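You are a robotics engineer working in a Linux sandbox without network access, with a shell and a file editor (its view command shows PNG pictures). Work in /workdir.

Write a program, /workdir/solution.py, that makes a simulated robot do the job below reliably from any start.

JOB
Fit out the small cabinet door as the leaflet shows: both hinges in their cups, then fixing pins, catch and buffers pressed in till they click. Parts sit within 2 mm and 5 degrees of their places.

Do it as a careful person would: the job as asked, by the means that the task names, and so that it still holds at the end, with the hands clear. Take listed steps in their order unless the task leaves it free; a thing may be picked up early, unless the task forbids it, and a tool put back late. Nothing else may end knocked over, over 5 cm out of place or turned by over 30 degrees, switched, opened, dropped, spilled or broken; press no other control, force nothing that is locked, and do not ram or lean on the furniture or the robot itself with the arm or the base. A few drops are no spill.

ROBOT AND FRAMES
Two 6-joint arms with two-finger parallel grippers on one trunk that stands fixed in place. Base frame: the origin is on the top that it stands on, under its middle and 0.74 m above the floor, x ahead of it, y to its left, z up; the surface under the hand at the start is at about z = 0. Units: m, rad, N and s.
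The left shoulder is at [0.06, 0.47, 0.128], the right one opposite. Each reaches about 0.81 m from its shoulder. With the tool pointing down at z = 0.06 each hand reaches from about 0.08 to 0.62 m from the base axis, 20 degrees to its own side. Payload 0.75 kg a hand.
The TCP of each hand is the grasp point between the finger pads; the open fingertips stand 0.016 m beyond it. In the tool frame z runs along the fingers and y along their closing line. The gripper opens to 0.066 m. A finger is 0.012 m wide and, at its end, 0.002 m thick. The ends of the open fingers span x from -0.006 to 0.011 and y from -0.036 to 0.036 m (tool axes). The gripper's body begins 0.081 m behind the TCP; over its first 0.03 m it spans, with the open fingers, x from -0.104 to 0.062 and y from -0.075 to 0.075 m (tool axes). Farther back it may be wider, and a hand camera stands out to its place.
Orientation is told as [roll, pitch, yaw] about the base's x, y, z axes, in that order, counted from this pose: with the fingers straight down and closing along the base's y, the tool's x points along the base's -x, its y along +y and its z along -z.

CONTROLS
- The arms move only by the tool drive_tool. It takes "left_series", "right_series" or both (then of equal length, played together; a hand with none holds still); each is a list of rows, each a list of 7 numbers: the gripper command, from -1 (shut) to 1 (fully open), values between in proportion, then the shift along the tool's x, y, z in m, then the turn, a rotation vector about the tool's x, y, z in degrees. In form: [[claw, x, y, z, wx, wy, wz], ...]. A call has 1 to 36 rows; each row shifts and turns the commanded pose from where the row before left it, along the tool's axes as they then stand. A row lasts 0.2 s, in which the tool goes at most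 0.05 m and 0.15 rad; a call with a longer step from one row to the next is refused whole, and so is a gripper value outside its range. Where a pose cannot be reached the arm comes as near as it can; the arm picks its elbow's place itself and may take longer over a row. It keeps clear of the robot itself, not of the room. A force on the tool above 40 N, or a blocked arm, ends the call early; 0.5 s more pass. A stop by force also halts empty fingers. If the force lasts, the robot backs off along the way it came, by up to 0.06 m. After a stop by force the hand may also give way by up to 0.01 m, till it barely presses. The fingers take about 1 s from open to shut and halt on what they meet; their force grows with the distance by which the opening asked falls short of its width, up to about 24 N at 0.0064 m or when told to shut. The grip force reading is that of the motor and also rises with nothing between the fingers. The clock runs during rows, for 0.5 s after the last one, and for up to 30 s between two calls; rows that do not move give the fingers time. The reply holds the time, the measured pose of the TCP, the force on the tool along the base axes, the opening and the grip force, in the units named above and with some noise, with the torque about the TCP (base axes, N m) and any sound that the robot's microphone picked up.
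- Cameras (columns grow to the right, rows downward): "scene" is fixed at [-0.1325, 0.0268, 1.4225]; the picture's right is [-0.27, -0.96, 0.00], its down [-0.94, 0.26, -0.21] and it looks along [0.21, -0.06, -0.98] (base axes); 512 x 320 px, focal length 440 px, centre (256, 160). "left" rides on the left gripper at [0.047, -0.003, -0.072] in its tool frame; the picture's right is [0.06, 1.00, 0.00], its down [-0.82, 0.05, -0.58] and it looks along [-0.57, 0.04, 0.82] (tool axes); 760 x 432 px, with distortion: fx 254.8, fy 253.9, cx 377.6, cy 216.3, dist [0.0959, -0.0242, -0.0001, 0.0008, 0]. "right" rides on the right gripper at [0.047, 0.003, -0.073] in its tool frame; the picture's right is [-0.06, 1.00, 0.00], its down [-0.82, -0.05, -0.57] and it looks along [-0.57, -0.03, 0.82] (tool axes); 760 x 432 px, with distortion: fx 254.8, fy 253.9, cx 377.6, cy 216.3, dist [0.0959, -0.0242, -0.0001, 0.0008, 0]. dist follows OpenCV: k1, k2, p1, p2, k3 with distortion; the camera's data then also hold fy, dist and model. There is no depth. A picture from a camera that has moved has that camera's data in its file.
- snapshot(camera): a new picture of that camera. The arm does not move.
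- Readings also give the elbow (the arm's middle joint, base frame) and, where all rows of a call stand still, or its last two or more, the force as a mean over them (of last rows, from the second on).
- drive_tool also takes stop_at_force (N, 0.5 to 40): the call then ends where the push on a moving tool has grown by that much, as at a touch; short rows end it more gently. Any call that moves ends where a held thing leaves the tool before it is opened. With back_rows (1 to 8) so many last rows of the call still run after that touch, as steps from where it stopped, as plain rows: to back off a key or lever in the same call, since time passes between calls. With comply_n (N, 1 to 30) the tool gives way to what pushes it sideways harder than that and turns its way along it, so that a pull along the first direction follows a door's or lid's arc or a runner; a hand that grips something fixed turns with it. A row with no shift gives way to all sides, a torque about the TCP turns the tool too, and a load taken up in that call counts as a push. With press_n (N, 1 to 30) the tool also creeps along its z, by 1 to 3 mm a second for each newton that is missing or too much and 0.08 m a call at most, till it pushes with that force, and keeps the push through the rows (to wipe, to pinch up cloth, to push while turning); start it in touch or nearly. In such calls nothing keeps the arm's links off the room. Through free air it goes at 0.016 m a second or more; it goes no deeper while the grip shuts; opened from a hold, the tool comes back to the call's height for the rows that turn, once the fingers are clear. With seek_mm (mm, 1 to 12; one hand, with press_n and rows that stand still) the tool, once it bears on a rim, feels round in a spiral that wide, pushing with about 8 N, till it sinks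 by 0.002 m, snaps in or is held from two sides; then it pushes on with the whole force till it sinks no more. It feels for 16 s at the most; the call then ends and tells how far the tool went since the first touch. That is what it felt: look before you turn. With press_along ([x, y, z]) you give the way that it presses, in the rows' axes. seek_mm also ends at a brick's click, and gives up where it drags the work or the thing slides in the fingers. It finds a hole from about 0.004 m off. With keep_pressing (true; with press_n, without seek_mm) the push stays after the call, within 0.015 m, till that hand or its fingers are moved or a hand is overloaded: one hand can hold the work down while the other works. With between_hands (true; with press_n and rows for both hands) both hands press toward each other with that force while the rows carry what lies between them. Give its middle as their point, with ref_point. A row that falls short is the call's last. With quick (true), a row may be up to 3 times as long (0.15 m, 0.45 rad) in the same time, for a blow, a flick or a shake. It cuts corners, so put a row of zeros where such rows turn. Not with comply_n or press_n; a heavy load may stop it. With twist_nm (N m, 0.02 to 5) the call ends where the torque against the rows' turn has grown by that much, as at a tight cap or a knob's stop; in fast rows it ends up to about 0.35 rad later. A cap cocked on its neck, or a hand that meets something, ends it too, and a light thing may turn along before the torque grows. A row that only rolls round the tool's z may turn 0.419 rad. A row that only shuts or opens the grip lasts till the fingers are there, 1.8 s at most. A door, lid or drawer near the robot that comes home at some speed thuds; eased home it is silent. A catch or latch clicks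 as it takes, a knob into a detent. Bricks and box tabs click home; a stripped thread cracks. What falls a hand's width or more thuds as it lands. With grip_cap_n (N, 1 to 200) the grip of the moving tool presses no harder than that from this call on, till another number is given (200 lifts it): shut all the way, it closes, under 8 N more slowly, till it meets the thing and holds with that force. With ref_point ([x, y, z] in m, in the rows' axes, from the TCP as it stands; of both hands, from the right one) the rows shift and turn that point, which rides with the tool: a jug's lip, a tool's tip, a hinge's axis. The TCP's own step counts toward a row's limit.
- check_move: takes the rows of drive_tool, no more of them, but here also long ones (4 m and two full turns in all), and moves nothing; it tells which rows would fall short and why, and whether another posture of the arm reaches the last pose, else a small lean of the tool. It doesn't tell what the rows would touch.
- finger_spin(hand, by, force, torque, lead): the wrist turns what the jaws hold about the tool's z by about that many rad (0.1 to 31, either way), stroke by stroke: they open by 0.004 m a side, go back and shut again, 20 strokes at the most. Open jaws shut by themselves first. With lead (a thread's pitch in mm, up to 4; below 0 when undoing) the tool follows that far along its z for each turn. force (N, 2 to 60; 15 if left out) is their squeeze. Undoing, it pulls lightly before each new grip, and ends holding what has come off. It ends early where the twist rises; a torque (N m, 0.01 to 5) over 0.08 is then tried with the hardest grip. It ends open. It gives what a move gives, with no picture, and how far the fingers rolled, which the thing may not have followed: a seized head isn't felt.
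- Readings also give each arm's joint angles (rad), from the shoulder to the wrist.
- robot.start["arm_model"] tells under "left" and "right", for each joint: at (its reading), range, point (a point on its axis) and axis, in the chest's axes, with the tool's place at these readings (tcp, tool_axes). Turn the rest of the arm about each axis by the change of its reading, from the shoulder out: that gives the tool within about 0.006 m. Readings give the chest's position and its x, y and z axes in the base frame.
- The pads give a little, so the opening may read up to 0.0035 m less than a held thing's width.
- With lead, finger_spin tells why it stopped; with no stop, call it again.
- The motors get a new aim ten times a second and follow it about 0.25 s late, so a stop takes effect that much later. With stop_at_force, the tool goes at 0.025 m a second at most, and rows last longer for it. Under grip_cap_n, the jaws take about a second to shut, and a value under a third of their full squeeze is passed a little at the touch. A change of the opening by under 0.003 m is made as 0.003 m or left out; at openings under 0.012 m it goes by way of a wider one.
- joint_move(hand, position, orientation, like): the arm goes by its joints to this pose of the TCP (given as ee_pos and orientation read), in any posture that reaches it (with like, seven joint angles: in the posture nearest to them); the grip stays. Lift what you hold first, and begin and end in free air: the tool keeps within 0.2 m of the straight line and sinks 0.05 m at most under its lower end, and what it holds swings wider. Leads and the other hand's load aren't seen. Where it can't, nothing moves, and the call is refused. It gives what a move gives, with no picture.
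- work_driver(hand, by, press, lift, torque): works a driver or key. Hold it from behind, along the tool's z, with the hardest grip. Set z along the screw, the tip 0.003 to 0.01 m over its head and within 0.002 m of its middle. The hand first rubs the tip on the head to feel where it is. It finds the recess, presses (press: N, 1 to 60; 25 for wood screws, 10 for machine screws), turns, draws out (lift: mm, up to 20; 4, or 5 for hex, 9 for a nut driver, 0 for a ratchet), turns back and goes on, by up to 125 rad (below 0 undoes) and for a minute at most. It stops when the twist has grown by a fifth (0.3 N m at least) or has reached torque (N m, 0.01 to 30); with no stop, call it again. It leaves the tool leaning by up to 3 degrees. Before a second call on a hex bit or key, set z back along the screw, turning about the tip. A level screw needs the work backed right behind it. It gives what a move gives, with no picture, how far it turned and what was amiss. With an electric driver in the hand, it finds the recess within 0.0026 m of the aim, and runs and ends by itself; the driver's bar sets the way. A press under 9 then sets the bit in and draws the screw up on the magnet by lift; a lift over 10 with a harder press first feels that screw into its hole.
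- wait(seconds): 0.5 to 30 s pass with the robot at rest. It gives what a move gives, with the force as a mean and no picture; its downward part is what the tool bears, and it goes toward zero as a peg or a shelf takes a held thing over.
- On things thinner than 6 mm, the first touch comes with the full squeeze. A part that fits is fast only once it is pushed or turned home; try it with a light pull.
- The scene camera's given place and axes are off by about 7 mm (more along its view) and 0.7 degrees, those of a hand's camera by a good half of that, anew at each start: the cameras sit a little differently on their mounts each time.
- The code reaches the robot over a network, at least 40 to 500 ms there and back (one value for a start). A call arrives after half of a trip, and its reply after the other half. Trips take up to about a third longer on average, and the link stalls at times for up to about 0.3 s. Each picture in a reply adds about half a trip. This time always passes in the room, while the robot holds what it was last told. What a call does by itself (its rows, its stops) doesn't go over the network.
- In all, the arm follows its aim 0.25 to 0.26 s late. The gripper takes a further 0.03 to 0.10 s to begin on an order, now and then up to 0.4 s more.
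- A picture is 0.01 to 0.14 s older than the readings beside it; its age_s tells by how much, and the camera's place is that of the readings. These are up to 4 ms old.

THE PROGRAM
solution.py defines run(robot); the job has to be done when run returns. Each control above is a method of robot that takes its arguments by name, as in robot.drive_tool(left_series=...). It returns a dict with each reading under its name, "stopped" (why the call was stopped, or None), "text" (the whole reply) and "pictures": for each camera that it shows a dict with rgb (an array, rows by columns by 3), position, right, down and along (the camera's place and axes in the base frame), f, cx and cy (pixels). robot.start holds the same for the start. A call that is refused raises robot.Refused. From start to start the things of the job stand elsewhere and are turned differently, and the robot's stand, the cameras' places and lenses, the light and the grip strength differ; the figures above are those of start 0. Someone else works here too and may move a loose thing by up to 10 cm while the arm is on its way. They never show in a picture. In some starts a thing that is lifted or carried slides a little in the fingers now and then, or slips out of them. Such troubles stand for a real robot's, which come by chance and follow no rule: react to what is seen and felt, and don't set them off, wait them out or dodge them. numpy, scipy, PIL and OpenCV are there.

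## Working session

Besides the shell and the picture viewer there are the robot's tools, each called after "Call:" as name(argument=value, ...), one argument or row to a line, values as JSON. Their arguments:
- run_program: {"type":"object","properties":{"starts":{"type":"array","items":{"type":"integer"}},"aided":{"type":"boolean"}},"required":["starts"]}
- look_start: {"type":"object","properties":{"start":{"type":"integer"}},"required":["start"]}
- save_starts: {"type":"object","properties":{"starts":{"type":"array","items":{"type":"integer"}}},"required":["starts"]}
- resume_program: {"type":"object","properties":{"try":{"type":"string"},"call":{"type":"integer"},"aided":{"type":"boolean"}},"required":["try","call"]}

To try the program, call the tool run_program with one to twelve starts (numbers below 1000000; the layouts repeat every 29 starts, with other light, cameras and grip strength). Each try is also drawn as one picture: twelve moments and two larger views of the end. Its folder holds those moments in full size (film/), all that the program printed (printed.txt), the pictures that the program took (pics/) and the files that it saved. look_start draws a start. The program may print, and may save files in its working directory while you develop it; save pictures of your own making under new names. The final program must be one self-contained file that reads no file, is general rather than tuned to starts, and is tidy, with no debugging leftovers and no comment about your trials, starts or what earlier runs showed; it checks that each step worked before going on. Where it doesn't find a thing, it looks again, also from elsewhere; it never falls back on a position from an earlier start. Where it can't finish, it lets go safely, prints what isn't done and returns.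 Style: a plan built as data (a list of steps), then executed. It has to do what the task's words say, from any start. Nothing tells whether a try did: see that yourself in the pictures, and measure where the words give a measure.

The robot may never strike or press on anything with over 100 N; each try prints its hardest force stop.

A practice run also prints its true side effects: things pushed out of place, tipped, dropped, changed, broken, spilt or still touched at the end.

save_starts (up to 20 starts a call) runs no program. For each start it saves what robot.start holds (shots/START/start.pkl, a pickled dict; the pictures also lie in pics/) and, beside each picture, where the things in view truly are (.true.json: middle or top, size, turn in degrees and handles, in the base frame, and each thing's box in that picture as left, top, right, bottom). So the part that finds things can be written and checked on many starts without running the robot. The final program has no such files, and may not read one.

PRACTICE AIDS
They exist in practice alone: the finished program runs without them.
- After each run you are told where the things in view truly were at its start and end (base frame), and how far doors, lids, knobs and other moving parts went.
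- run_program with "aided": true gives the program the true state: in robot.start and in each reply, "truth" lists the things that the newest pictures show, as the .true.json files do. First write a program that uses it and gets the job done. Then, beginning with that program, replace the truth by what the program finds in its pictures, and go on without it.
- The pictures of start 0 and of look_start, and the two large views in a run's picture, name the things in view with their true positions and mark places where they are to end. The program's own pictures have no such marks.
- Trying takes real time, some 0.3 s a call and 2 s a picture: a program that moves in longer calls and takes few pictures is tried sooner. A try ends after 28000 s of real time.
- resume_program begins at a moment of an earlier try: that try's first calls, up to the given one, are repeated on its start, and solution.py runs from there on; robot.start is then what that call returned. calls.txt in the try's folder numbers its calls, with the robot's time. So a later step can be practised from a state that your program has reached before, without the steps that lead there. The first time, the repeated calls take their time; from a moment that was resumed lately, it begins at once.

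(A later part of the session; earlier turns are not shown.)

```bash
cd /workdir; ls; ls src dev runs; wc -l src/*.py dev/*.py *.py; cat src/10_geometry.py src/20_arm.py
```

```text
L.py
an1.py
an10.py
an11.py
an12.py
an2.py
an3.py
an4.py
an5.py
an6.py
an7.py
an8.py
an9.py
cal.pkl
dev
mont.py
pics
runs
shots
solution.py
src
start0
v
dev:
base.py
common.py
e1.py
e2.py
e3.py
e4.py
e5.py
kin.py
log.py
vis0.py

runs:
002_start1
003_start1
004_start1
005_start1
005_start12
006_start12
007_start0
007_start9
008_start9
009_start0
009_start10
009_start11
009_start13
009_start15
009_start18
009_start2
009_start3
009_start5
009_start6
009_start7
009_start9
010_start10
010_start18
011_start10
011_start9

src:
10_geometry.py
20_arm.py
30_view.py
40_door.py
50_parts.py
   102 src/10_geometry.py
   249 src/20_arm.py
    96 src/30_view.py
   100 src/40_door.py
   238 src/50_parts.py
    45 dev/base.py
    46 dev/common.py
    24 dev/e1.py
    23 dev/e2.py
    18 dev/e3.py
    56 dev/e4.py
    60 dev/e5.py
    26 dev/kin.py
    22 dev/log.py
    57 dev/vis0.py
    58 L.py
    13 an1.py
    25 an10.py
    15 an11.py
    17 an12.py
    18 an2.py
    23 an3.py
    23 an4.py
    29 an5.py
     6 an6.py
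    18 an7.py
    11 an8.py
     4 an9.py
    12 mont.py
   604 solution.py
  2038 total
import itertools
from dataclasses import dataclass, field
from functools import cached_property

import cv2
import numpy as np
from scipy import ndimage
from scipy.spatial.transform import Rotation

MM = 1e-3
DEG = np.pi / 180
X, Y, UP = np.eye(3)


class Trouble(Exception):
    """A step did not work out; the caller may look again and retry."""


# ---------------------------------------------------------------- geometry

def rot(vector):
    return cv2.Rodrigues(np.asarray(vector, float))[0]


def rotvec(matrix):
    return Rotation.from_matrix(matrix).as_rotvec()


def unit(vector):
    return vector / (np.linalg.norm(vector, axis=-1, keepdims=True) + 1e-12)


def wrap(angle):
    return (angle + np.pi) % (2 * np.pi) - np.pi


def heading(angle):
    return np.array([np.cos(angle), np.sin(angle), 0.0])


def bearing(vector):
    return np.arctan2(vector[1], vector[0])


def frame(position=(0, 0, 0), axes=np.eye(3)):
    pose = np.eye(4)
    pose[:3, :3], pose[:3, 3] = axes, position
    return pose


def inverse(pose):
    return frame(-pose[:3, :3].T @ pose[:3, 3], pose[:3, :3].T)


def carry(pose, points):
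    """Points given in the pose's own axes, expressed in its parent's."""
    return np.asarray(points) @ pose[:3, :3].T + pose[:3, 3]


def nudged(pose, twist):
    """The pose shifted by twist[:3] and turned about itself by twist[3:]."""
    return frame(pose[:3, 3] + twist[:3], rot(twist[3:]) @ pose[:3, :3])


def shifted(pose, shift):
    return frame(pose[:3, 3] + shift, pose[:3, :3])


def twist_between(first, second):
    return np.r_[second[:3, 3] - first[:3, 3], rotvec(second[:3, :3] @ first[:3, :3].T)]


def tool_axes(azimuth, lean=0.0, side=0.0):
    """Fingers down, the hand's camera facing the azimuth; lean swings the fingers that way."""
    return rot(UP * azimuth) @ rot(X * side) @ rot(Y * (np.pi - lean))


def gradient(function, size, step=1e-5):
    """A vector function's value at zero and its Jacobian there."""
    value = function(np.zeros(size))
    return value, np.stack([(function(d) - value) / step for d in np.eye(size) * step], -1)


def ramp(values, zero, one):
    return np.clip((values - zero) / (one - zero), 0, 1)


def block(xs, ys, zs):
    """The corners of a box given in millimetres."""
    return np.array(list(itertools.product(xs, ys, zs))) * MM


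def turned(profile, x=0.0, y=0.0, count=20):
    """Points on an upright round body with a profile of (radius, height), all in millimetres."""
    return np.array([[x, y, height] + radius * heading(2 * np.pi * k / count)
                     for radius, height in profile for k in range(count)]) * MM


def box_distance(points, boxes):
    """How far each point is from the nearest of some upright boxes, each given by two corners; below 0 inside."""
    beyond = np.maximum(boxes[:, 0] - points[:, None], points[:, None] - boxes[:, 1])
    return np.min(np.linalg.norm(np.maximum(beyond, 0), axis=2) + np.minimum(beyond.max(axis=2), 0), axis=1)


# ---------------------------------------------------------------- the arm

WAIST_LIMIT = 1.325                 # farther inward the arm meets the robot's body
SAG = np.array([0, 3.2, 2.2, 0, 0, 0]) * 1e-3                # rad per N m of own weight
STICTION = np.array([2.6, 17.5, 5.8, 2.8, 2.8, 2.0]) * 1e-3  # rad of command lost to friction
JERK = np.array([1.6, 1.8, 2.4, 2.8, 2.8, 3.5]) * 1e-3       # rad by which a small move scatters
# Spread of the calibration: base pose, joint zeros, joint flex, camera mount.
CALIBRATION_SPREAD = np.r_[[10 * MM] * 2, 3 * MM, [0.5 * DEG] * 2, 2 * DEG,
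                           [1.0 * DEG] * 3, [3.0 * DEG] * 2, 4.0 * DEG,
                           [0.001] * 2, 0.01, [5 * MM] * 3, [0.5 * DEG] * 3]


class Kinematics:
    """Closed-form model of one arm, with a calibration from read joints to the true pose."""

    def __init__(self, start, side):
        model = start["arm_model"][side]
        points = np.array(model["point"]) + start["chest position"]
        upper = points[3] - points[1]
        self.shoulder = points[1]
        self.upper = np.linalg.norm(upper)
        self.fore = np.linalg.norm(points[5] - points[3])
        self.hand = np.linalg.norm(np.array(model["tcp"]) - model["point"][5])
        forward = np.cross(model["axis"][1], UP)
        self.crook = np.arctan2(upper @ forward, upper[2]) - model["at"][1]
        self.limits = np.array(model["range"])[[0, 1, 3, 4, 5, 6]] + [0.06, -0.06]
        self.limits[0] = -WAIST_LIMIT, WAIST_LIMIT
        self.calibration = np.zeros(len(CALIBRATION_SPREAD))

    def links(self, q):
        """Elbow, wrist and tool pose of the ideal arm."""
        waist = rot(UP * q[0])
        fore = waist @ rot(Y * (q[1] + q[2]))
        elbow = self.shoulder + self.upper * waist @ rot(Y * (q[1] + self.crook))[:, 2]
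        wrist = elbow + self.fore * fore[:, 2]
        axes = fore @ rot(UP * q[3]) @ rot(Y * q[4]) @ rot(UP * q[5])
        return elbow, wrist, frame(wrist + self.hand * axes[:, 2], axes)

    def ideal_pose(self, q):
        return self.links(q)[2]

    def ideal_joints(self, pose):
        """Joints of the ideal arm for a tool pose, elbow up; None where it is too far."""
        wrist = pose[:3, 3] - self.hand * pose[:3, 2] - self.shoulder
        span = np.linalg.norm(wrist)
        bend = (span ** 2 - self.upper ** 2 - self.fore ** 2) / (2 * self.upper * self.fore)
        if abs(bend) >= 1:
            return None
        bend = np.arccos(bend)
        upper = (np.arctan2(np.hypot(*wrist[:2]), wrist[2])
                 - np.arctan2(self.fore * np.sin(bend), self.upper + self.fore * np.cos(bend)))
        waist = bearing(wrist)
        rest = (rot(UP * waist) @ rot(Y * (upper + bend))).T @ pose[:3, :3]
        return np.array([waist, upper - self.crook, bend + self.crook, bearing(rest[:, 2]),
                         np.arccos(np.clip(rest[2, 2], -1, 1)), np.arctan2(rest[2, 1], -rest[2, 0])])

    def weight(self, q):
        """Rough torque of the arm's own weight on each pitch joint, N m."""
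        upper = self.upper * np.sin(q[1] + self.crook)
        fore = self.fore * np.sin(q[1] + q[2])
        hand = 0.09 * np.sin(q[1] + q[2] + q[4] * np.cos(q[3]))
        wrist = 7.8 * hand
        elbow = wrist + 11.5 * fore
        return np.array([0, elbow + 20.7 * upper, elbow, 0, wrist, 0])

    def joint_errors(self, q, calibration):
        flex = np.zeros(6)
        flex[[1, 2, 4]] = calibration[12:15]
        return calibration[6:12] + flex * self.weight(q)

    def base_error(self, calibration):
        return nudged(frame(self.shoulder), calibration[:6]) @ frame(-self.shoulder)

    def true_pose(self, q, calibration=None):
        calibration = self.calibration if calibration is None else calibration
        return self.base_error(calibration) @ self.ideal_pose(q + self.joint_errors(q, calibration))

    def joints_for(self, pose):
        """Read joints that put the tool at a true pose; None where it is too far."""
        q = self.ideal_joints(inverse(self.base_error(self.calibration)) @ pose)
        if q is None:
            return None
        q = q - self.joint_errors(q - self.calibration[6:12], self.calibration)
        return np.r_[q[:5], wrap(q[5])]

    def slack(self, q):
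        """How far the joints keep from their ends, from full stretch and from a straight wrist."""
        if q is None:
            return -1.0
        return min(np.min(q - self.limits[:, 0]), np.min(self.limits[:, 1] - q),
                   q[2] - self.crook - 0.25, q[4] - 0.15, 2.2 - abs(q[3]))


class Arm(Kinematics):
    """Moves one arm in true poses, making up for sag and joint friction."""

    def __init__(self, robot, side):
        super().__init__(robot.start, side)
        self.robot, self.side = robot, side
        self.outward = 1 if side == "left" else -1
        self.claw = 1.0
        self.stiction = STICTION.copy()
        self.play = np.zeros(6)         # where each joint stands within its friction, -1 to 1
        self.drift = np.eye(4)          # what the last picture found beyond the calibration
        self.sightings = []
        self.take(robot.start)
        self.given_mount = inverse(self.ideal_pose(self.q)) @ camera_pose(robot.start["pictures"][side])

    def take(self, reply):
        """Keep the readings of a reply."""
        self.reply = reply
        axes = Rotation.from_euler("xyz", reply[self.side + "_orientation"]).as_matrix()
        self.q = self.ideal_joints(frame(reply[self.side + "_ee_pos"], axes @ np.diag([-1, 1, -1])))
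        self.width = reply[self.side + "_grip_width"]
        self.force = np.array(reply[self.side + "_wrist_force"])

    @property
    def pose(self):
        return self.drift @ self.true_pose(self.q)

    def mount(self, calibration=None):
        """The camera's pose in the tool's axes."""
        calibration = self.calibration if calibration is None else calibration
        return nudged(self.given_mount, calibration[15:21])

    def joints_at(self, pose):
        q = self.joints_for(inverse(self.drift) @ pose)
        if self.slack(q) < -0.03:
            raise Trouble(f"the {self.side} arm cannot reach there")
        return q

    def friction(self, q):
        loaded = np.ones(6)
        loaded[1] = 0.45 + 0.55 * abs(self.weight(q)[1]) / 7.0
        return self.stiction * loaded

    def command_for(self, q, play):
        return q - SAG * self.weight(q) + self.friction(q) * play

    def rows_through(self, commands, claw):
        poses = [self.ideal_pose(c) for c in commands]
        steps = [inverse(a) @ b for a, b in zip(poses, poses[1:])]
        return [[float(v) for v in (claw, *s[:3, 3], *rotvec(s[:3, :3]) / DEG)] for s in steps]

    def drive(self, rows, **options):
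        """Play rows; False where the call ended early or fell short."""
        for first in range(0, len(rows), 36):
            self.take(self.robot.drive_tool(**{self.side + "_series": rows[first:first + 36]}, **options))
            if self.reply["stopped"] or "out of reach" in self.reply["text"]:
                return False
        return True

    def follow(self, path, **options):
        """Go through a list of joint positions, one row for each."""
        start, before = self.q, self.play
        play, marks = 0.4 * before, start
        commands = [self.command_for(start, before)]
        for index, q in enumerate(path):
            ahead = path[min(index + 1, len(path) - 1)] - marks
            play = np.where(np.abs(ahead) > 0.0007, np.sign(ahead), play)
            marks = np.where(np.abs(q - marks) > 0.0007, q, marks)
            commands.append(self.command_for(q, play))
        done = self.drive(self.rows_through(commands, self.claw), **options)
        wanted, went = path[-1] - start, self.q - start
        lag = (commands[-1] - self.command_for(self.q, 0)) / self.friction(self.q)
        if not done:
            self.play = 0.5 * play
        elif np.abs(wanted).max() > 0.08:
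            self.play = play
        else:
            driven = np.abs(play) == 1
            stuck = driven & (went * play < 0.001)
            self.play = np.clip(np.where(driven, 0.6 * lag + 0.4 * play, lag), -2, 2)
            self.play = np.where(stuck, 0.85 * play, self.play)
            turned = driven & (play * before < 0)
            self.stiction *= np.where(turned, 1 + 0.2 * np.clip(lag * play - 1, -0.4, 0.4), 1)
            self.stiction = np.clip(self.stiction, 0.5 * STICTION, 1.8 * STICTION)
        return done

    def joint_line(self, start, goal, pace=0.03):
        """Joint positions on the straight way between two, at most a row apart."""
        probe = [self.ideal_pose(q) for q in np.linspace(start, goal, 9)]
        steps = np.array([twist_between(a, b) for a, b in zip(probe, probe[1:])])
        count = 8 * max(np.linalg.norm(steps[:, :3], axis=1).max() / pace,
                        np.linalg.norm(steps[:, 3:], axis=1).max() / 0.1)
        return list(np.linspace(start, goal, int(count) + 2)[1:])

    def slide(self, goal, pace=0.015, **options):
        """Take the tool to a true pose along a straight line."""
        start = self.pose
        twist = twist_between(start, goal)
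        count = int(max(np.linalg.norm(twist[:3]) / pace, np.linalg.norm(twist[3:]) / 0.08)) + 1
        path = [self.joints_at(nudged(start, twist * (k + 1) / count)) for k in range(count)]
        return self.follow(path, **options)

    def settle(self, goal, point=(0, 0, 0.012), within=0.6 * MM, tries=8):
        """Correct in free air till a point of the tool is where the goal pose puts it.

        The joints move in small jerks, so each correction uses as few of them as it can.
        Gives the distance that is left.
        """
        def miss(change):
            pose = self.drift @ self.true_pose(self.q + change)
            return np.r_[(carry(pose, point) - carry(goal, point)) * [1, 1, 0.7],
                         0.025 * twist_between(goal, pose)[3:]]

        for attempt in range(tries + 1):
            error, slope = gradient(miss, 6)
            left = np.linalg.norm(error)
            if left < within * (1 + attempt / tries / 2) or attempt == tries:
                return left
            options = []
            for chosen in list(itertools.product((0, 1), repeat=6))[1:]:
                change = -np.linalg.lstsq(slope * chosen, error, rcond=None)[0] * chosen
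                change = np.sign(change) * np.maximum(np.abs(change), 0.7 * JERK)
                scatter = np.sum((slope * chosen * JERK) ** 2)
                options.append((np.sum((error + slope @ change) ** 2) + 0.6 * scatter, change))
            change = min(options, key=lambda option: option[0])[1]
            steps = 2 + int(np.abs(change).max() / 0.04)
            self.follow([self.q + change * min(k + 1, steps) / steps for k in range(steps + 1)])

    def hold_still(self, rows=1, **options):
        return self.drive([[self.claw, 0, 0, 0, 0, 0, 0]] * rows, **options)

    def open_to(self, width, **options):
        self.claw = float(np.clip(2 * width / OPENING - 1, -1, 1))
        self.hold_still(**options)

    def snapshot(self):
        """A picture, placed where the calibration expects the camera."""
        picture = self.robot.snapshot(camera=self.side)["pictures"][self.side]
        q = self.ideal_joints(camera_pose(picture) @ inverse(self.given_mount))
        return View(picture, self.true_pose(q) @ self.mount(), q, self.mount(), self.width)

    def calibrate(self):
        """Fit the calibration to all camera poses measured on the door so far."""
        def misses(calibration):
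            mount = self.mount(calibration)
            return np.array([root @ twist_between(seen, self.true_pose(q, calibration) @ mount)
                             for q, seen, root in self.sightings])

        for _ in range(3):
            miss, slope = gradient(lambda d: misses(self.calibration + d), len(self.calibration), 1e-6)
            trust = 1 / (1 + np.sum(miss ** 2, axis=1) / max(20, 3 * np.median(np.sum(miss ** 2, axis=1))))
            normal = np.einsum("n,nij,nik->jk", trust, slope, slope) + np.diag(CALIBRATION_SPREAD ** -2)
            pull = np.einsum("n,nij,ni->j", trust, slope, miss) + self.calibration / CALIBRATION_SPREAD ** 2
            self.calibration = self.calibration - np.linalg.solve(normal, pull)
```

```bash
cd /workdir; cat src/30_view.py src/40_door.py
```

```text
# ---------------------------------------------------------------- pictures

OPENING = 0.066
# A finger's sections from its base to its tip in the tool's axes, mm: z, x from and to, inner and outer face.
FINGER = np.array([(-81, -24, 22, 3, 24), (-55, -24, 31, 3, 24), (-47, -22, 29, 3, 23),
                   (-35, -18, 21, 3, 20), (16, -2.5, 8.5, 0, 1.5)])


def finger_points(width, side, depths, across=2):
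    """Points on both faces of a finger at the given tool z (mm)."""
    sections = [[np.interp(z, FINGER[:, 0], column) for column in FINGER.T] for z in depths]
    return np.array([(x, side * (width / MM / 2 + y), z) for z, first, last, *faces in sections
                     for x in np.linspace(first, last, across) for y in faces]) * MM


def camera_pose(picture):
    left, _, right = np.linalg.svd(np.array([picture["right"], picture["down"], picture["along"]]).T)
    return frame(picture["position"], left @ right)


class View:
    """A hand camera's picture with the pose that it was taken from."""

    def __init__(self, picture, pose, q, mount, width, white=(1, 1, 1)):
        self.rgb = (picture["rgb"] / white).astype(np.float32)
        self.focal = np.array([picture["f"], picture.get("fy", picture["f"])])
        self.centre = np.array([picture["cx"], picture["cy"]])
        self.distortion = np.array(picture.get("dist", np.zeros(5)), float)
        self.pose, self.q, self.mount, self.width = pose, q, mount, width

    def project(self, points, pose=None):
        """Pixels of points; those that the lens cannot see land far outside the picture."""
        pose = self.pose if pose is None else pose
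        local = (points - pose[:3, 3]) @ pose[:3, :3]
        depth = np.maximum(local[..., 2], 0.005)
        x, y = local[..., 0] / depth, local[..., 1] / depth
        spread = np.minimum(x * x + y * y, 3.0)
        k1, k2, p1, p2, k3 = self.distortion
        gain = 1 + spread * (k1 + spread * (k2 + spread * k3))
        bent = np.stack([x * gain + 2 * p1 * x * y + p2 * (spread + 2 * x * x),
                         y * gain + 2 * p2 * x * y + p1 * (spread + 2 * y * y)], -1)
        return bent * self.focal + self.centre

    def on_level(self, pixel, height):
        """Where the ray through a pixel meets a horizontal plane."""
        matrix = np.array([[self.focal[0], 0, self.centre[0]], [0, self.focal[1], self.centre[1]], [0, 0, 1]])
        flat = cv2.undistortPoints(np.array([[pixel]], float), matrix, self.distortion)[0, 0]
        ray = self.pose[:3, :3] @ np.r_[flat, 1]
        return self.pose[:3, 3] + ray * (height - self.pose[2, 3]) / min(ray[2], -1e-3)

    def filled(self, outlines, grow=0):
        """A mask of the picture with these outlines filled in and grown by some pixels."""
        mask = np.zeros(self.rgb.shape[:2], np.uint8)
        for outline in outlines:
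            cv2.fillPoly(mask, [np.int32(np.clip(outline, -4000, 4000) * 16)], 1, shift=4)
        return cv2.dilate(mask, np.ones((2 * grow + 1,) * 2)).astype(np.float32)

    @cached_property
    def free(self):
        """1 where the hand's own fingers do not hide the scene."""
        sections = [self.project(finger_points(self.width, side, depths), self.mount)
                    for side in (1, -1) for depths in ((16, -35), (-35, -47, -55, -81))]
        return 1 - self.filled([cv2.convexHull(np.float32(section)) for section in sections], 3)

    @cached_property
    def light(self):
        return cv2.GaussianBlur(self.rgb.mean(axis=2), (0, 0), 0.6)

    @cached_property
    def tints(self):
        red, green, blue = cv2.split(np.log(cv2.GaussianBlur(self.rgb, (0, 0), 1.0) + 6))
        return red - blue, red + blue - 2 * green

    @property
    def warmth(self):
        """High on all wood, near zero on grey things."""
        return self.tints[0]

    @property
    def redness(self):
        """Near zero on the table, above it on the catch, below it on the yellow racks."""
        return self.tints[1]


def sample(image, pixels, outside=np.nan):
    """Interpolated image values at an array of pixels."""
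    flat = np.reshape(pixels, (-1, 2)).astype(np.float32)
    padded = np.resize(flat, (len(flat) // 1000 + 1, 1000, 2))
    values = cv2.remap(image, padded[..., 0], padded[..., 1], cv2.INTER_LINEAR, borderValue=(outside,) * 4)
    return values.reshape(-1, *image.shape[2:])[:len(flat)].reshape(np.shape(pixels)[:-1] + image.shape[2:])


def saturation(rgb):
    return np.ptp(rgb, axis=-1) / (rgb.max(axis=-1) + 8)


# ---------------------------------------------------------------- the door
# Its axes: origin in the middle of its top face, x toward the hinge edge, z up.

DOOR_HALF = np.array([0.105, 0.150])
DOOR_TOP = 0.018
CUPS = [np.array([0.0826, y, 0]) for y in (0.090, -0.090)]
PIN_HOLES = [np.array([0.0716, y, 0]) for y in (0.116, 0.064, -0.116, -0.064)]
CATCH_HOLES = [np.array([-0.0816, y, 0]) for y in (0.016, -0.016)]
BUFFER_HOLES = [np.array([-0.0876, y, 0]) for y in (0.130, -0.130)]


def door_outline():
    """Points on the top face's edges and hole rims, with normals that lead off the face."""
    points, normals = [], []
    for along, across in ((0, 1), (1, 0)):
        for sign, offset in itertools.product((1, -1), np.arange(0.004, 2 * DOOR_HALF[along], 0.004)):
            normals.append(sign * np.eye(3)[across])
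            points.append(normals[-1] * DOOR_HALF[across] + np.eye(3)[along] * (offset - DOOR_HALF[along]))
    rims = ((CUPS, 0.0184, 32), (PIN_HOLES, 0.0039, 12), (CATCH_HOLES, 0.0034, 12), (BUFFER_HOLES, 0.0049, 12))
    for centres, radius, count in rims:
        for centre, angle in itertools.product(centres, np.arange(count) * 2 * np.pi / count):
            normals.append(-heading(angle))
            points.append(centre + radius * heading(angle))
    return np.array(points), np.array(normals)


DOOR_POINTS, DOOR_NORMALS = door_outline()
DOOR_RIM = np.concatenate([np.linspace(a, b, 20) for a, b in itertools.pairwise(
    np.array([(1, 1, 0), (-1, 1, 0), (-1, -1, 0), (1, -1, 0), (1, 1, 0)]) * np.r_[DOOR_HALF, 0])])


def over_door(door, place, margin=0.0):
    return bool(np.all(np.abs(carry(inverse(door), place)[:2]) < DOOR_HALF + margin))


def rough_door(view):
    """The door's pose that best matches the pale patch on the wood, and the share that matches."""
    coloured = saturation(view.rgb) > 0.24
    pale = (~coloured & (view.rgb.min(axis=2) > 110)).astype(np.float32) - coloured
    grid = np.stack(np.meshgrid(np.linspace(-1.2, 1.2, 18), np.linspace(-1.2, 1.2, 24), [0]), -1).reshape(-1, 3)
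    sign = np.where(np.abs(grid).max(axis=1) < 1, 1.0, -1.0)
    grid[:, :2] *= DOOR_HALF
    best, best_score = None, -np.inf
    places = np.array(list(itertools.product(np.arange(0.2, 0.42, 0.006), np.arange(-0.16, 0.16, 0.006),
                                             [DOOR_TOP])))
    for yaw in np.arange(-15, 16, 3) * DEG:
        scores = sample(pale, view.project(places[:, None] + grid @ rot(UP * yaw).T), 0) @ sign / len(grid)
        if scores.max() > best_score:
            best, best_score = frame(places[scores.argmax()], rot(UP * yaw)), scores.max()
    return best, best_score


def door_edges(view, pose, points, normals, reach):
    """Near each projected point: the step from the white face to wood, its normal, and if found."""
    pixels = view.project(points, pose)
    along = view.project(points + np.cross(UP, normals) * MM, pose) - pixels
    across = unit(along[:, ::-1] * [1, -1])
    across *= np.sign(np.sum(across * (view.project(points + normals * MM, pose) - pixels), axis=1))[:, None]
    offsets = np.arange(-reach - 3, reach + 3.1, 0.5)
    profile = sample(view.rgb, pixels[:, None] + offsets[:, None] * across[:, None])
    white, colour = profile.min(axis=2), saturation(profile)
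    step = white[:, 4:-8] - white[:, 8:-4]
    plausible = ((colour[:, :-12] < 0.2) & (colour[:, 12:] > 0.27)
                 & (white[:, :-12] > 70) & (white[:, 12:] < 0.75 * white[:, :-12]))
    score = np.nan_to_num(np.where(plausible, step, 0))
    peak = np.clip(score.argmax(axis=1), 1, step.shape[1] - 2)
    rows = np.arange(len(points))
    before, top, after = (step[rows, peak + k] for k in (-1, 0, 1))
    found = (score[rows, peak] > 15) & (top >= before) & (top >= after)
    offset = offsets[6:-6][peak] + 0.25 * (before - after) / (before - 2 * top + after - 1e-6)
    return pixels + across * offset[:, None], across, found


def sight_door(view, door, shift, turn):
    """Measure the camera's pose on the door, given how far off the view's pose may be.

    Gives the pose, the information that the picture holds on it, and the number of edge points.
    """
    points, normals = carry(door, DOOR_POINTS), DOOR_NORMALS @ door[:3, :3].T
    prior = np.diag(np.r_[[shift] * 3, [turn] * 3, 0.3] ** -2.0)
    widest = np.clip(2.5 * view.focal[0] * (turn + shift / max(view.pose[2, 3], 0.08)), 4, 36)
    pose, bloom = view.pose, 0.0
    for reach in np.round(np.geomspace(widest, 2.5, int(2 + widest / 7))):
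        edges, across, found = door_edges(view, pose, points, normals, reach)
        if found.sum() < 12:
            return view.pose, np.zeros((6, 6)), 0
        edges, across, seen = edges[found], across[found], points[found]
        for tolerance in reach / np.array([2, 3.5, 5, 6.5]):
            miss, slope = gradient(lambda d: np.sum((view.project(seen, nudged(pose, d[:6])) - edges) * across,
                                                    axis=1) + bloom + d[6], 7)
            trust = 1 / (1 + (miss / tolerance) ** 2) / max(0.4, tolerance) ** 2
            information = slope.T @ (slope * trust[:, None])
            strayed = np.r_[twist_between(view.pose, pose), bloom]
            step = -np.linalg.solve(information + prior, slope.T @ (trust * miss) + prior @ strayed)
            pose, bloom = nudged(pose, step[:6]), bloom + step[6]
    coupled = information[:6, 6]
    information = information[:6, :6] - np.outer(coupled, coupled) / (information[6, 6] + prior[6, 6])
    return pose, information, int(np.sum(np.abs(miss) < 0.7))
```

```bash
cd /workdir; cat src/50_parts.py
```

```text
# ---------------------------------------------------------------- the parts
# A part's axes: z runs up out of its hole, and the origin is in the face that it is seated on.

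@dataclass(eq=False)
class Kind:
    name: str
    solids: list            # convex pieces, as points
    rests: list             # the ways that it lies on a level face, as turns; the usual one first
    faces: list = None      # the pieces that show in a picture, where others mirror the table
    marks: list = ()        # round marks and holes on those faces
    red: bool = False
    tone: tuple = (0, 9)    # how light it looks against the door's white

    def __post_init__(self):
        self.faces = self.faces or self.solids
        self.points = np.concatenate(self.solids)
        self.boxes = np.array([[solid.min(axis=0), solid.max(axis=0)] for solid in self.solids])
        self.middle = (self.points.min(axis=0) + self.points.max(axis=0)) / 2
        self.radius = np.linalg.norm(self.points - self.middle, axis=1).max()

    def lying(self, place, yaw, rest=0):
        """The pose with its middle over a place on a level face."""
        axes = rot(UP * yaw) @ self.rests[rest]
        lift = -np.min(self.points @ axes[2])
        return frame(place + UP * lift - (axes @ self.middle) * [1, 1, 0], axes)


ON_SIDE = rot(-Y * np.pi / 2)
FLANGE = np.concatenate([turned([(4.3, 0), (4.3, 2)], x, y, 12) for x in (-15.8, -6.4) for y in (-30.3, 30.3)])
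HINGE = Kind("hinge", [turned([(17.5, -11.5), (17.5, 0)]), FLANGE, block((3.6, 55.4), (-8.1, 8.1), (4, 18.8))],
             [np.eye(3), rot(Y * 24 * DEG)], faces=[block((3.6, 55.4), (-8.1, 8.1), [18.8]), FLANGE],
             marks=[turned([(3.6, 2)], -11, y) for y in (26, -26)] + [turned([(3.9, 18.8)], x) for x in (27.5, 45.4)])
PIN = Kind("pin", [turned([(6, 0), (6, 9), (5.3, 10)]), turned([(3, 0), (3, -9.5), (1.1, -12.6)])],
           [ON_SIDE], tone=(0, 0.32))
BUFFER = Kind("buffer", [turned([(7.5, 0), (7.5, 8.6), (4, 10.5)]), turned([(4, 0), (4, -7), (2.5, -9)])],
              [ON_SIDE], tone=(0.36, 0.85))
CATCH = Kind("catch", [block((-8, 8), (-23, 23), (0, 12.4))]
             + [turned([(2.5, 0), (2.5, -7), (0.8, -10)], 0, y) for y in (16, -16)], [ON_SIDE], red=True)
KINDS = [HINGE, CATCH, BUFFER, PIN]


@dataclass(eq=False)
class Part:
    kind: Kind
    pose: np.ndarray
    match: float = 0.0      # the share of its outline that the pictures bore out

    @property
    def place(self):
        return carry(self.pose, self.kind.middle)


def hull(pixels):
    """Indices of the points on their convex outline, in the order that keeps it on the right."""
    return cv2.convexHull(np.float32(pixels), returnPoints=False)[:, 0]


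def outline(view, kind, pose):
    """Points of a part that lie on an edge in the picture, and the edge's outward direction there."""
    rings = [piece[hull(view.project(carry(pose, piece)))] for piece in [*kind.faces, *kind.marks]]
    corners = [view.project(carry(pose, ring)) for ring in rings]
    sides = [np.roll(ring, -1, axis=0) - ring for ring in corners]
    normals = [unit(side[:, ::-1] * [1, -1]) for side in sides]
    points, across = [], []
    for index, ring in enumerate(rings):
        lengths = np.r_[0, np.cumsum(np.linalg.norm(sides[index], axis=1))]
        count = int(np.clip(lengths[-1] / 2.5, 8, 90))
        at = np.interp((np.arange(count) + 0.5) / count * lengths[-1], lengths, np.arange(len(lengths)))
        first, share = np.minimum(at.astype(int), len(ring) - 1), at[:, None] % 1
        spots = ring[first] * (1 - share) + np.roll(ring, -1, axis=0)[first] * share
        beyond = view.project(carry(pose, spots)) + normals[index][first]
        shown = np.ones(count, bool)
        for other in range(len(kind.faces) if index < len(kind.faces) else 0):
            depth = np.einsum("nmi,mi->nm", beyond[:, None] - corners[other], normals[other]).max(axis=1)
            shown &= (depth > 0.5) | (other == index)
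        points.append(spots[shown])
        across.append(normals[index][first][shown])
    return np.concatenate(points), np.concatenate(across)


def part_edges(view, kind, pixels, across, reach):
    """Near each pixel of an outline: the offset of the clearest edge, its strength, and if it is in view."""
    offsets = np.arange(-reach - 1.5, reach + 1.6, 0.5)
    spots = pixels[:, None] + offsets[:, None] * across[:, None]
    light, tint = sample(view.light, spots, 0), sample(-2.5 * view.redness if kind.red else view.warmth, spots, 0)
    step = (light[:, 4:] - light[:, :-4]) / (light.mean(axis=1, keepdims=True) + 15)
    step = (step if kind is PIN else np.abs(step)) + 1.2 * (tint[:, 4:] - tint[:, :-4])
    rows = np.arange(len(pixels))
    peak = 1 + np.argmax(step[:, 1:-1] * (1 - 0.4 * (offsets[3:-3] / reach) ** 2), axis=1)
    before, top, after = (step[rows, peak + k] for k in (-1, 0, 1))
    offset = offsets[2:-2][peak] + np.clip(0.25 * (before - after) / np.minimum(before - 2 * top + after, -1e-6), -0.5, 0.5)
    return offset, top, sample(view.free, pixels, 0) > 0.99


def fit_part(views, kind, pose, spread, reach=4.0):
    """Bring a pose onto the edges in some views; spread is how far it may be off, as a 6 x 6 root."""
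    guess, bloom = pose, 0.0
    prior = np.diag(np.r_[np.zeros(6), 0.4 ** -2])
    prior[:6, :6] = np.linalg.inv(spread @ spread.T)
    for reach in np.round(np.geomspace(reach, 2, 2 + int(reach / 2)) * 2) / 2:
        seen = []
        for view in views:
            points, across = outline(view, kind, pose)
            pixels = view.project(carry(pose, points))
            offset, strength, shown = part_edges(view, kind, pixels, across, reach)
            seen.append((view, points[shown], (pixels + offset[:, None] * across)[shown], across[shown],
                         ramp(strength[shown], 0.03, 0.12), shown.mean()))

        def misses(change):
            moved = nudged(pose, change[:6])
            return np.concatenate([np.sum((view.project(carry(moved, points)) - edges) * across, axis=1)
                                   for view, points, edges, across, *_ in seen]) + bloom + change[6]

        clear = np.concatenate([entry[4] for entry in seen])
        if len(clear) < 8:
            return Part(kind, guess)
        for tolerance in reach / np.array([2, 3, 4]):
            miss, slope = gradient(misses, 7)
            trust = 0.5 * clear / (1 + (miss / tolerance) ** 2) / tolerance ** 2
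            step = -np.linalg.solve(slope.T @ (slope * trust[:, None]) + prior,
                                    slope.T @ (trust * miss) + prior @ np.r_[twist_between(guess, pose), bloom])
            pose, bloom = nudged(pose, step[:6]), bloom + step[6]
    in_view = max(entry[5] for entry in seen)
    return Part(kind, pose, np.mean(clear * (np.abs(miss) < 1.0)) * ramp(in_view, 0.2, 0.8))


def leeway(shift, rise, tilt, turn):
    """How far a pose may be off: sideways and up in mm, in tilt and turn in degrees."""
    return np.diag([shift * MM, shift * MM, rise * MM, tilt * DEG, tilt * DEG, turn * DEG])


def silhouette(view, kind, pose):
    return [cv2.convexHull(np.float32(view.project(carry(pose, face)))) for face in kind.faces]


def likeness(view, kind, on_door):
    """For each pixel, from 0 to 1, how much it looks like this kind of part and not like what lies under it."""
    if kind.red:
        return ramp(view.redness, 0.04, 0.10) * view.free
    white = cv2.morphologyEx(view.light, cv2.MORPH_CLOSE, np.ones((61, 61)))
    stands_out = ramp(view.light / (white + 1), 0.93, 0.78)
    if kind is HINGE:
        rough = cv2.morphologyEx(view.light, cv2.MORPH_GRADIENT, np.ones((3, 3))) / (white + 1)
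        stands_out = cv2.morphologyEx(ramp(rough, 0.04, 0.08) * on_door * view.free, cv2.MORPH_CLOSE, np.ones((15, 15)))
    grey = ramp(view.warmth, 0.32, 0.16) * ramp(view.redness, -0.14, -0.08)
    return (grey * np.where(on_door, stands_out, 1) * view.free).astype(np.float32)


def edge_field(light):
    """The edges' directions as doubled angles, so that their sign does not count."""
    slope = (cv2.Sobel(light, -1, 1, 0) + 1j * cv2.Sobel(light, -1, 0, 1)) / 8
    doubled = (slope / (np.abs(slope) + 1e-6)) ** 2 * ramp(np.abs(slope) / (light + 15), 0.01, 0.04)
    return cv2.GaussianBlur(np.dstack([doubled.real, doubled.imag]).astype(np.float32), (0, 0), 1.5)


def match_blob(view, kind, features, box, level):
    """The lying poses that best explain the patch in a box of the picture, each with its score."""
    centre = box[:2] + box[2:] / 2
    found = []
    for rest, yaw in itertools.product(range(len(kind.rests)), np.arange(0, 360, 10 if kind is HINGE else 15) * DEG):
        pose = kind.lying(UP * level, yaw, rest)
        height = carry(pose, np.concatenate(kind.faces).mean(axis=0))[2]
        start = view.on_level(centre, height)
        pose = shifted(pose, start * [1, 1, 0])
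        shapes = silhouette(view, kind, pose)
        corners = np.concatenate(shapes)[:, 0]
        low = np.floor(corners.min(axis=0)) - 5
        size = np.int32(corners.max(axis=0) - low + 6)
        if size.max() > 360:
            continue
        inside = np.zeros(size[::-1], np.float32)
        for shape in shapes:
            cv2.fillPoly(inside, [np.int32((shape - low) * 16)], 1, shift=4)
        around = cv2.dilate(inside, np.ones((7, 7))) - inside
        edges = edge_field(100 * inside + 50)
        template = np.dstack([inside / inside.sum() - 0.7 * around / around.sum(), 0.6 * edges / np.sum(edges ** 2)])
        play = np.int32(np.abs(box[2:] - size + 10) / 2 + 0.12 * size + 2)
        window = cv2.warpAffine(features, np.c_[np.eye(2), play - low], tuple(size + 2 * play), flags=cv2.INTER_NEAREST)
        _, score, _, shift = cv2.minMaxLoc(cv2.matchTemplate(window, template, cv2.TM_CCORR))
        found.append((score, shifted(pose, view.on_level(centre + shift - play, height) - start)))
    return sorted(found, key=lambda entry: -entry[0])


def resemblance(view, part, like):
    """How well the pixels within a part's outline suit it, from 0 to 1."""
    shapes = silhouette(view, part.kind, part.pose)
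    inside = view.filled(shapes) * view.free > 0
    around = (view.filled(shapes, 14) - view.filled(shapes, 6)) * view.free > 0
    if not inside.any() or not around.any():
        return 0.0
    white = view.light * np.where(view.warmth > 0.2, np.where(view.redness < -0.05, 1.4, 2.2), 1)
    tone = np.median(view.light[inside]) / (np.percentile(white[around], 65) + 1)
    darkest, lightest = part.kind.tone
    return (ramp(like[inside].mean(), 0.3, 0.7)
            * ramp(tone, darkest - 0.15, darkest) * ramp(tone, lightest + 0.15, lightest))


def distinct(parts):
    """Of parts that take up the same room, only the best matched one; a hinge hides its fragments."""
    kept = []
    for part in sorted(parts, key=lambda part: -part.match - 0.3 * (part.kind is HINGE)):
        if all(np.linalg.norm((part.place - other.place)[:2]) > 0.009
               and box_distance(carry(inverse(other.pose), part.place[None]), other.kind.boxes).min() > 0.005
               for other in kept):
            kept.append(part)
    return kept


def find_parts(view, door, wanted, kinds=KINDS):
    """The parts that lie loose in a view, at places for which wanted(place) holds."""
    on_door = view.filled([view.project(carry(door, DOOR_RIM))], 2)
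    edges = edge_field(view.light) * view.free[..., None]
    found = []
    for kind in kinds:
        like = likeness(view, kind, on_door)
        joined = cv2.morphologyEx(np.uint8(like > 0.6), cv2.MORPH_CLOSE, np.ones((9, 9) if kind is HINGE else (1, 1)))
        joined = cv2.morphologyEx(joined, cv2.MORPH_OPEN, np.ones((4, 4)))
        for *box, area in cv2.connectedComponentsWithStats(joined)[2][1:]:
            box = np.array(box, float)
            centre = box[:2] + box[2:] / 2
            level = DOOR_TOP if over_door(door, view.on_level(centre, DOOR_TOP)) else 0.0
            place = view.on_level(centre, level + 0.008)
            usual = sum(map(cv2.contourArea, silhouette(view, kind, kind.lying(place - UP * 0.008, 0))))
            if not 0.2 < area / (usual + 1) < 4 or not wanted(place):
                continue
            for _ in range(1 + int(area / usual / 1.3)):
                tried = [fit_part([view], kind, pose, leeway(4, 1, 4, 10), 5 if kind is HINGE else 3)
                         for score, pose in match_blob(view, kind, np.dstack([like, edges]), box, level)[:3]
                         if score > 0.45]
                tried = [Part(kind, part.pose, part.match * resemblance(view, part, like)) for part in tried]
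                part = max(tried, key=lambda part: part.match, default=None)
                if part is None or part.match < 0.4:
                    break
                like = like * (1 - view.filled(silhouette(view, kind, part.pose), 1))
                found.append(part)
    return distinct(found)
```

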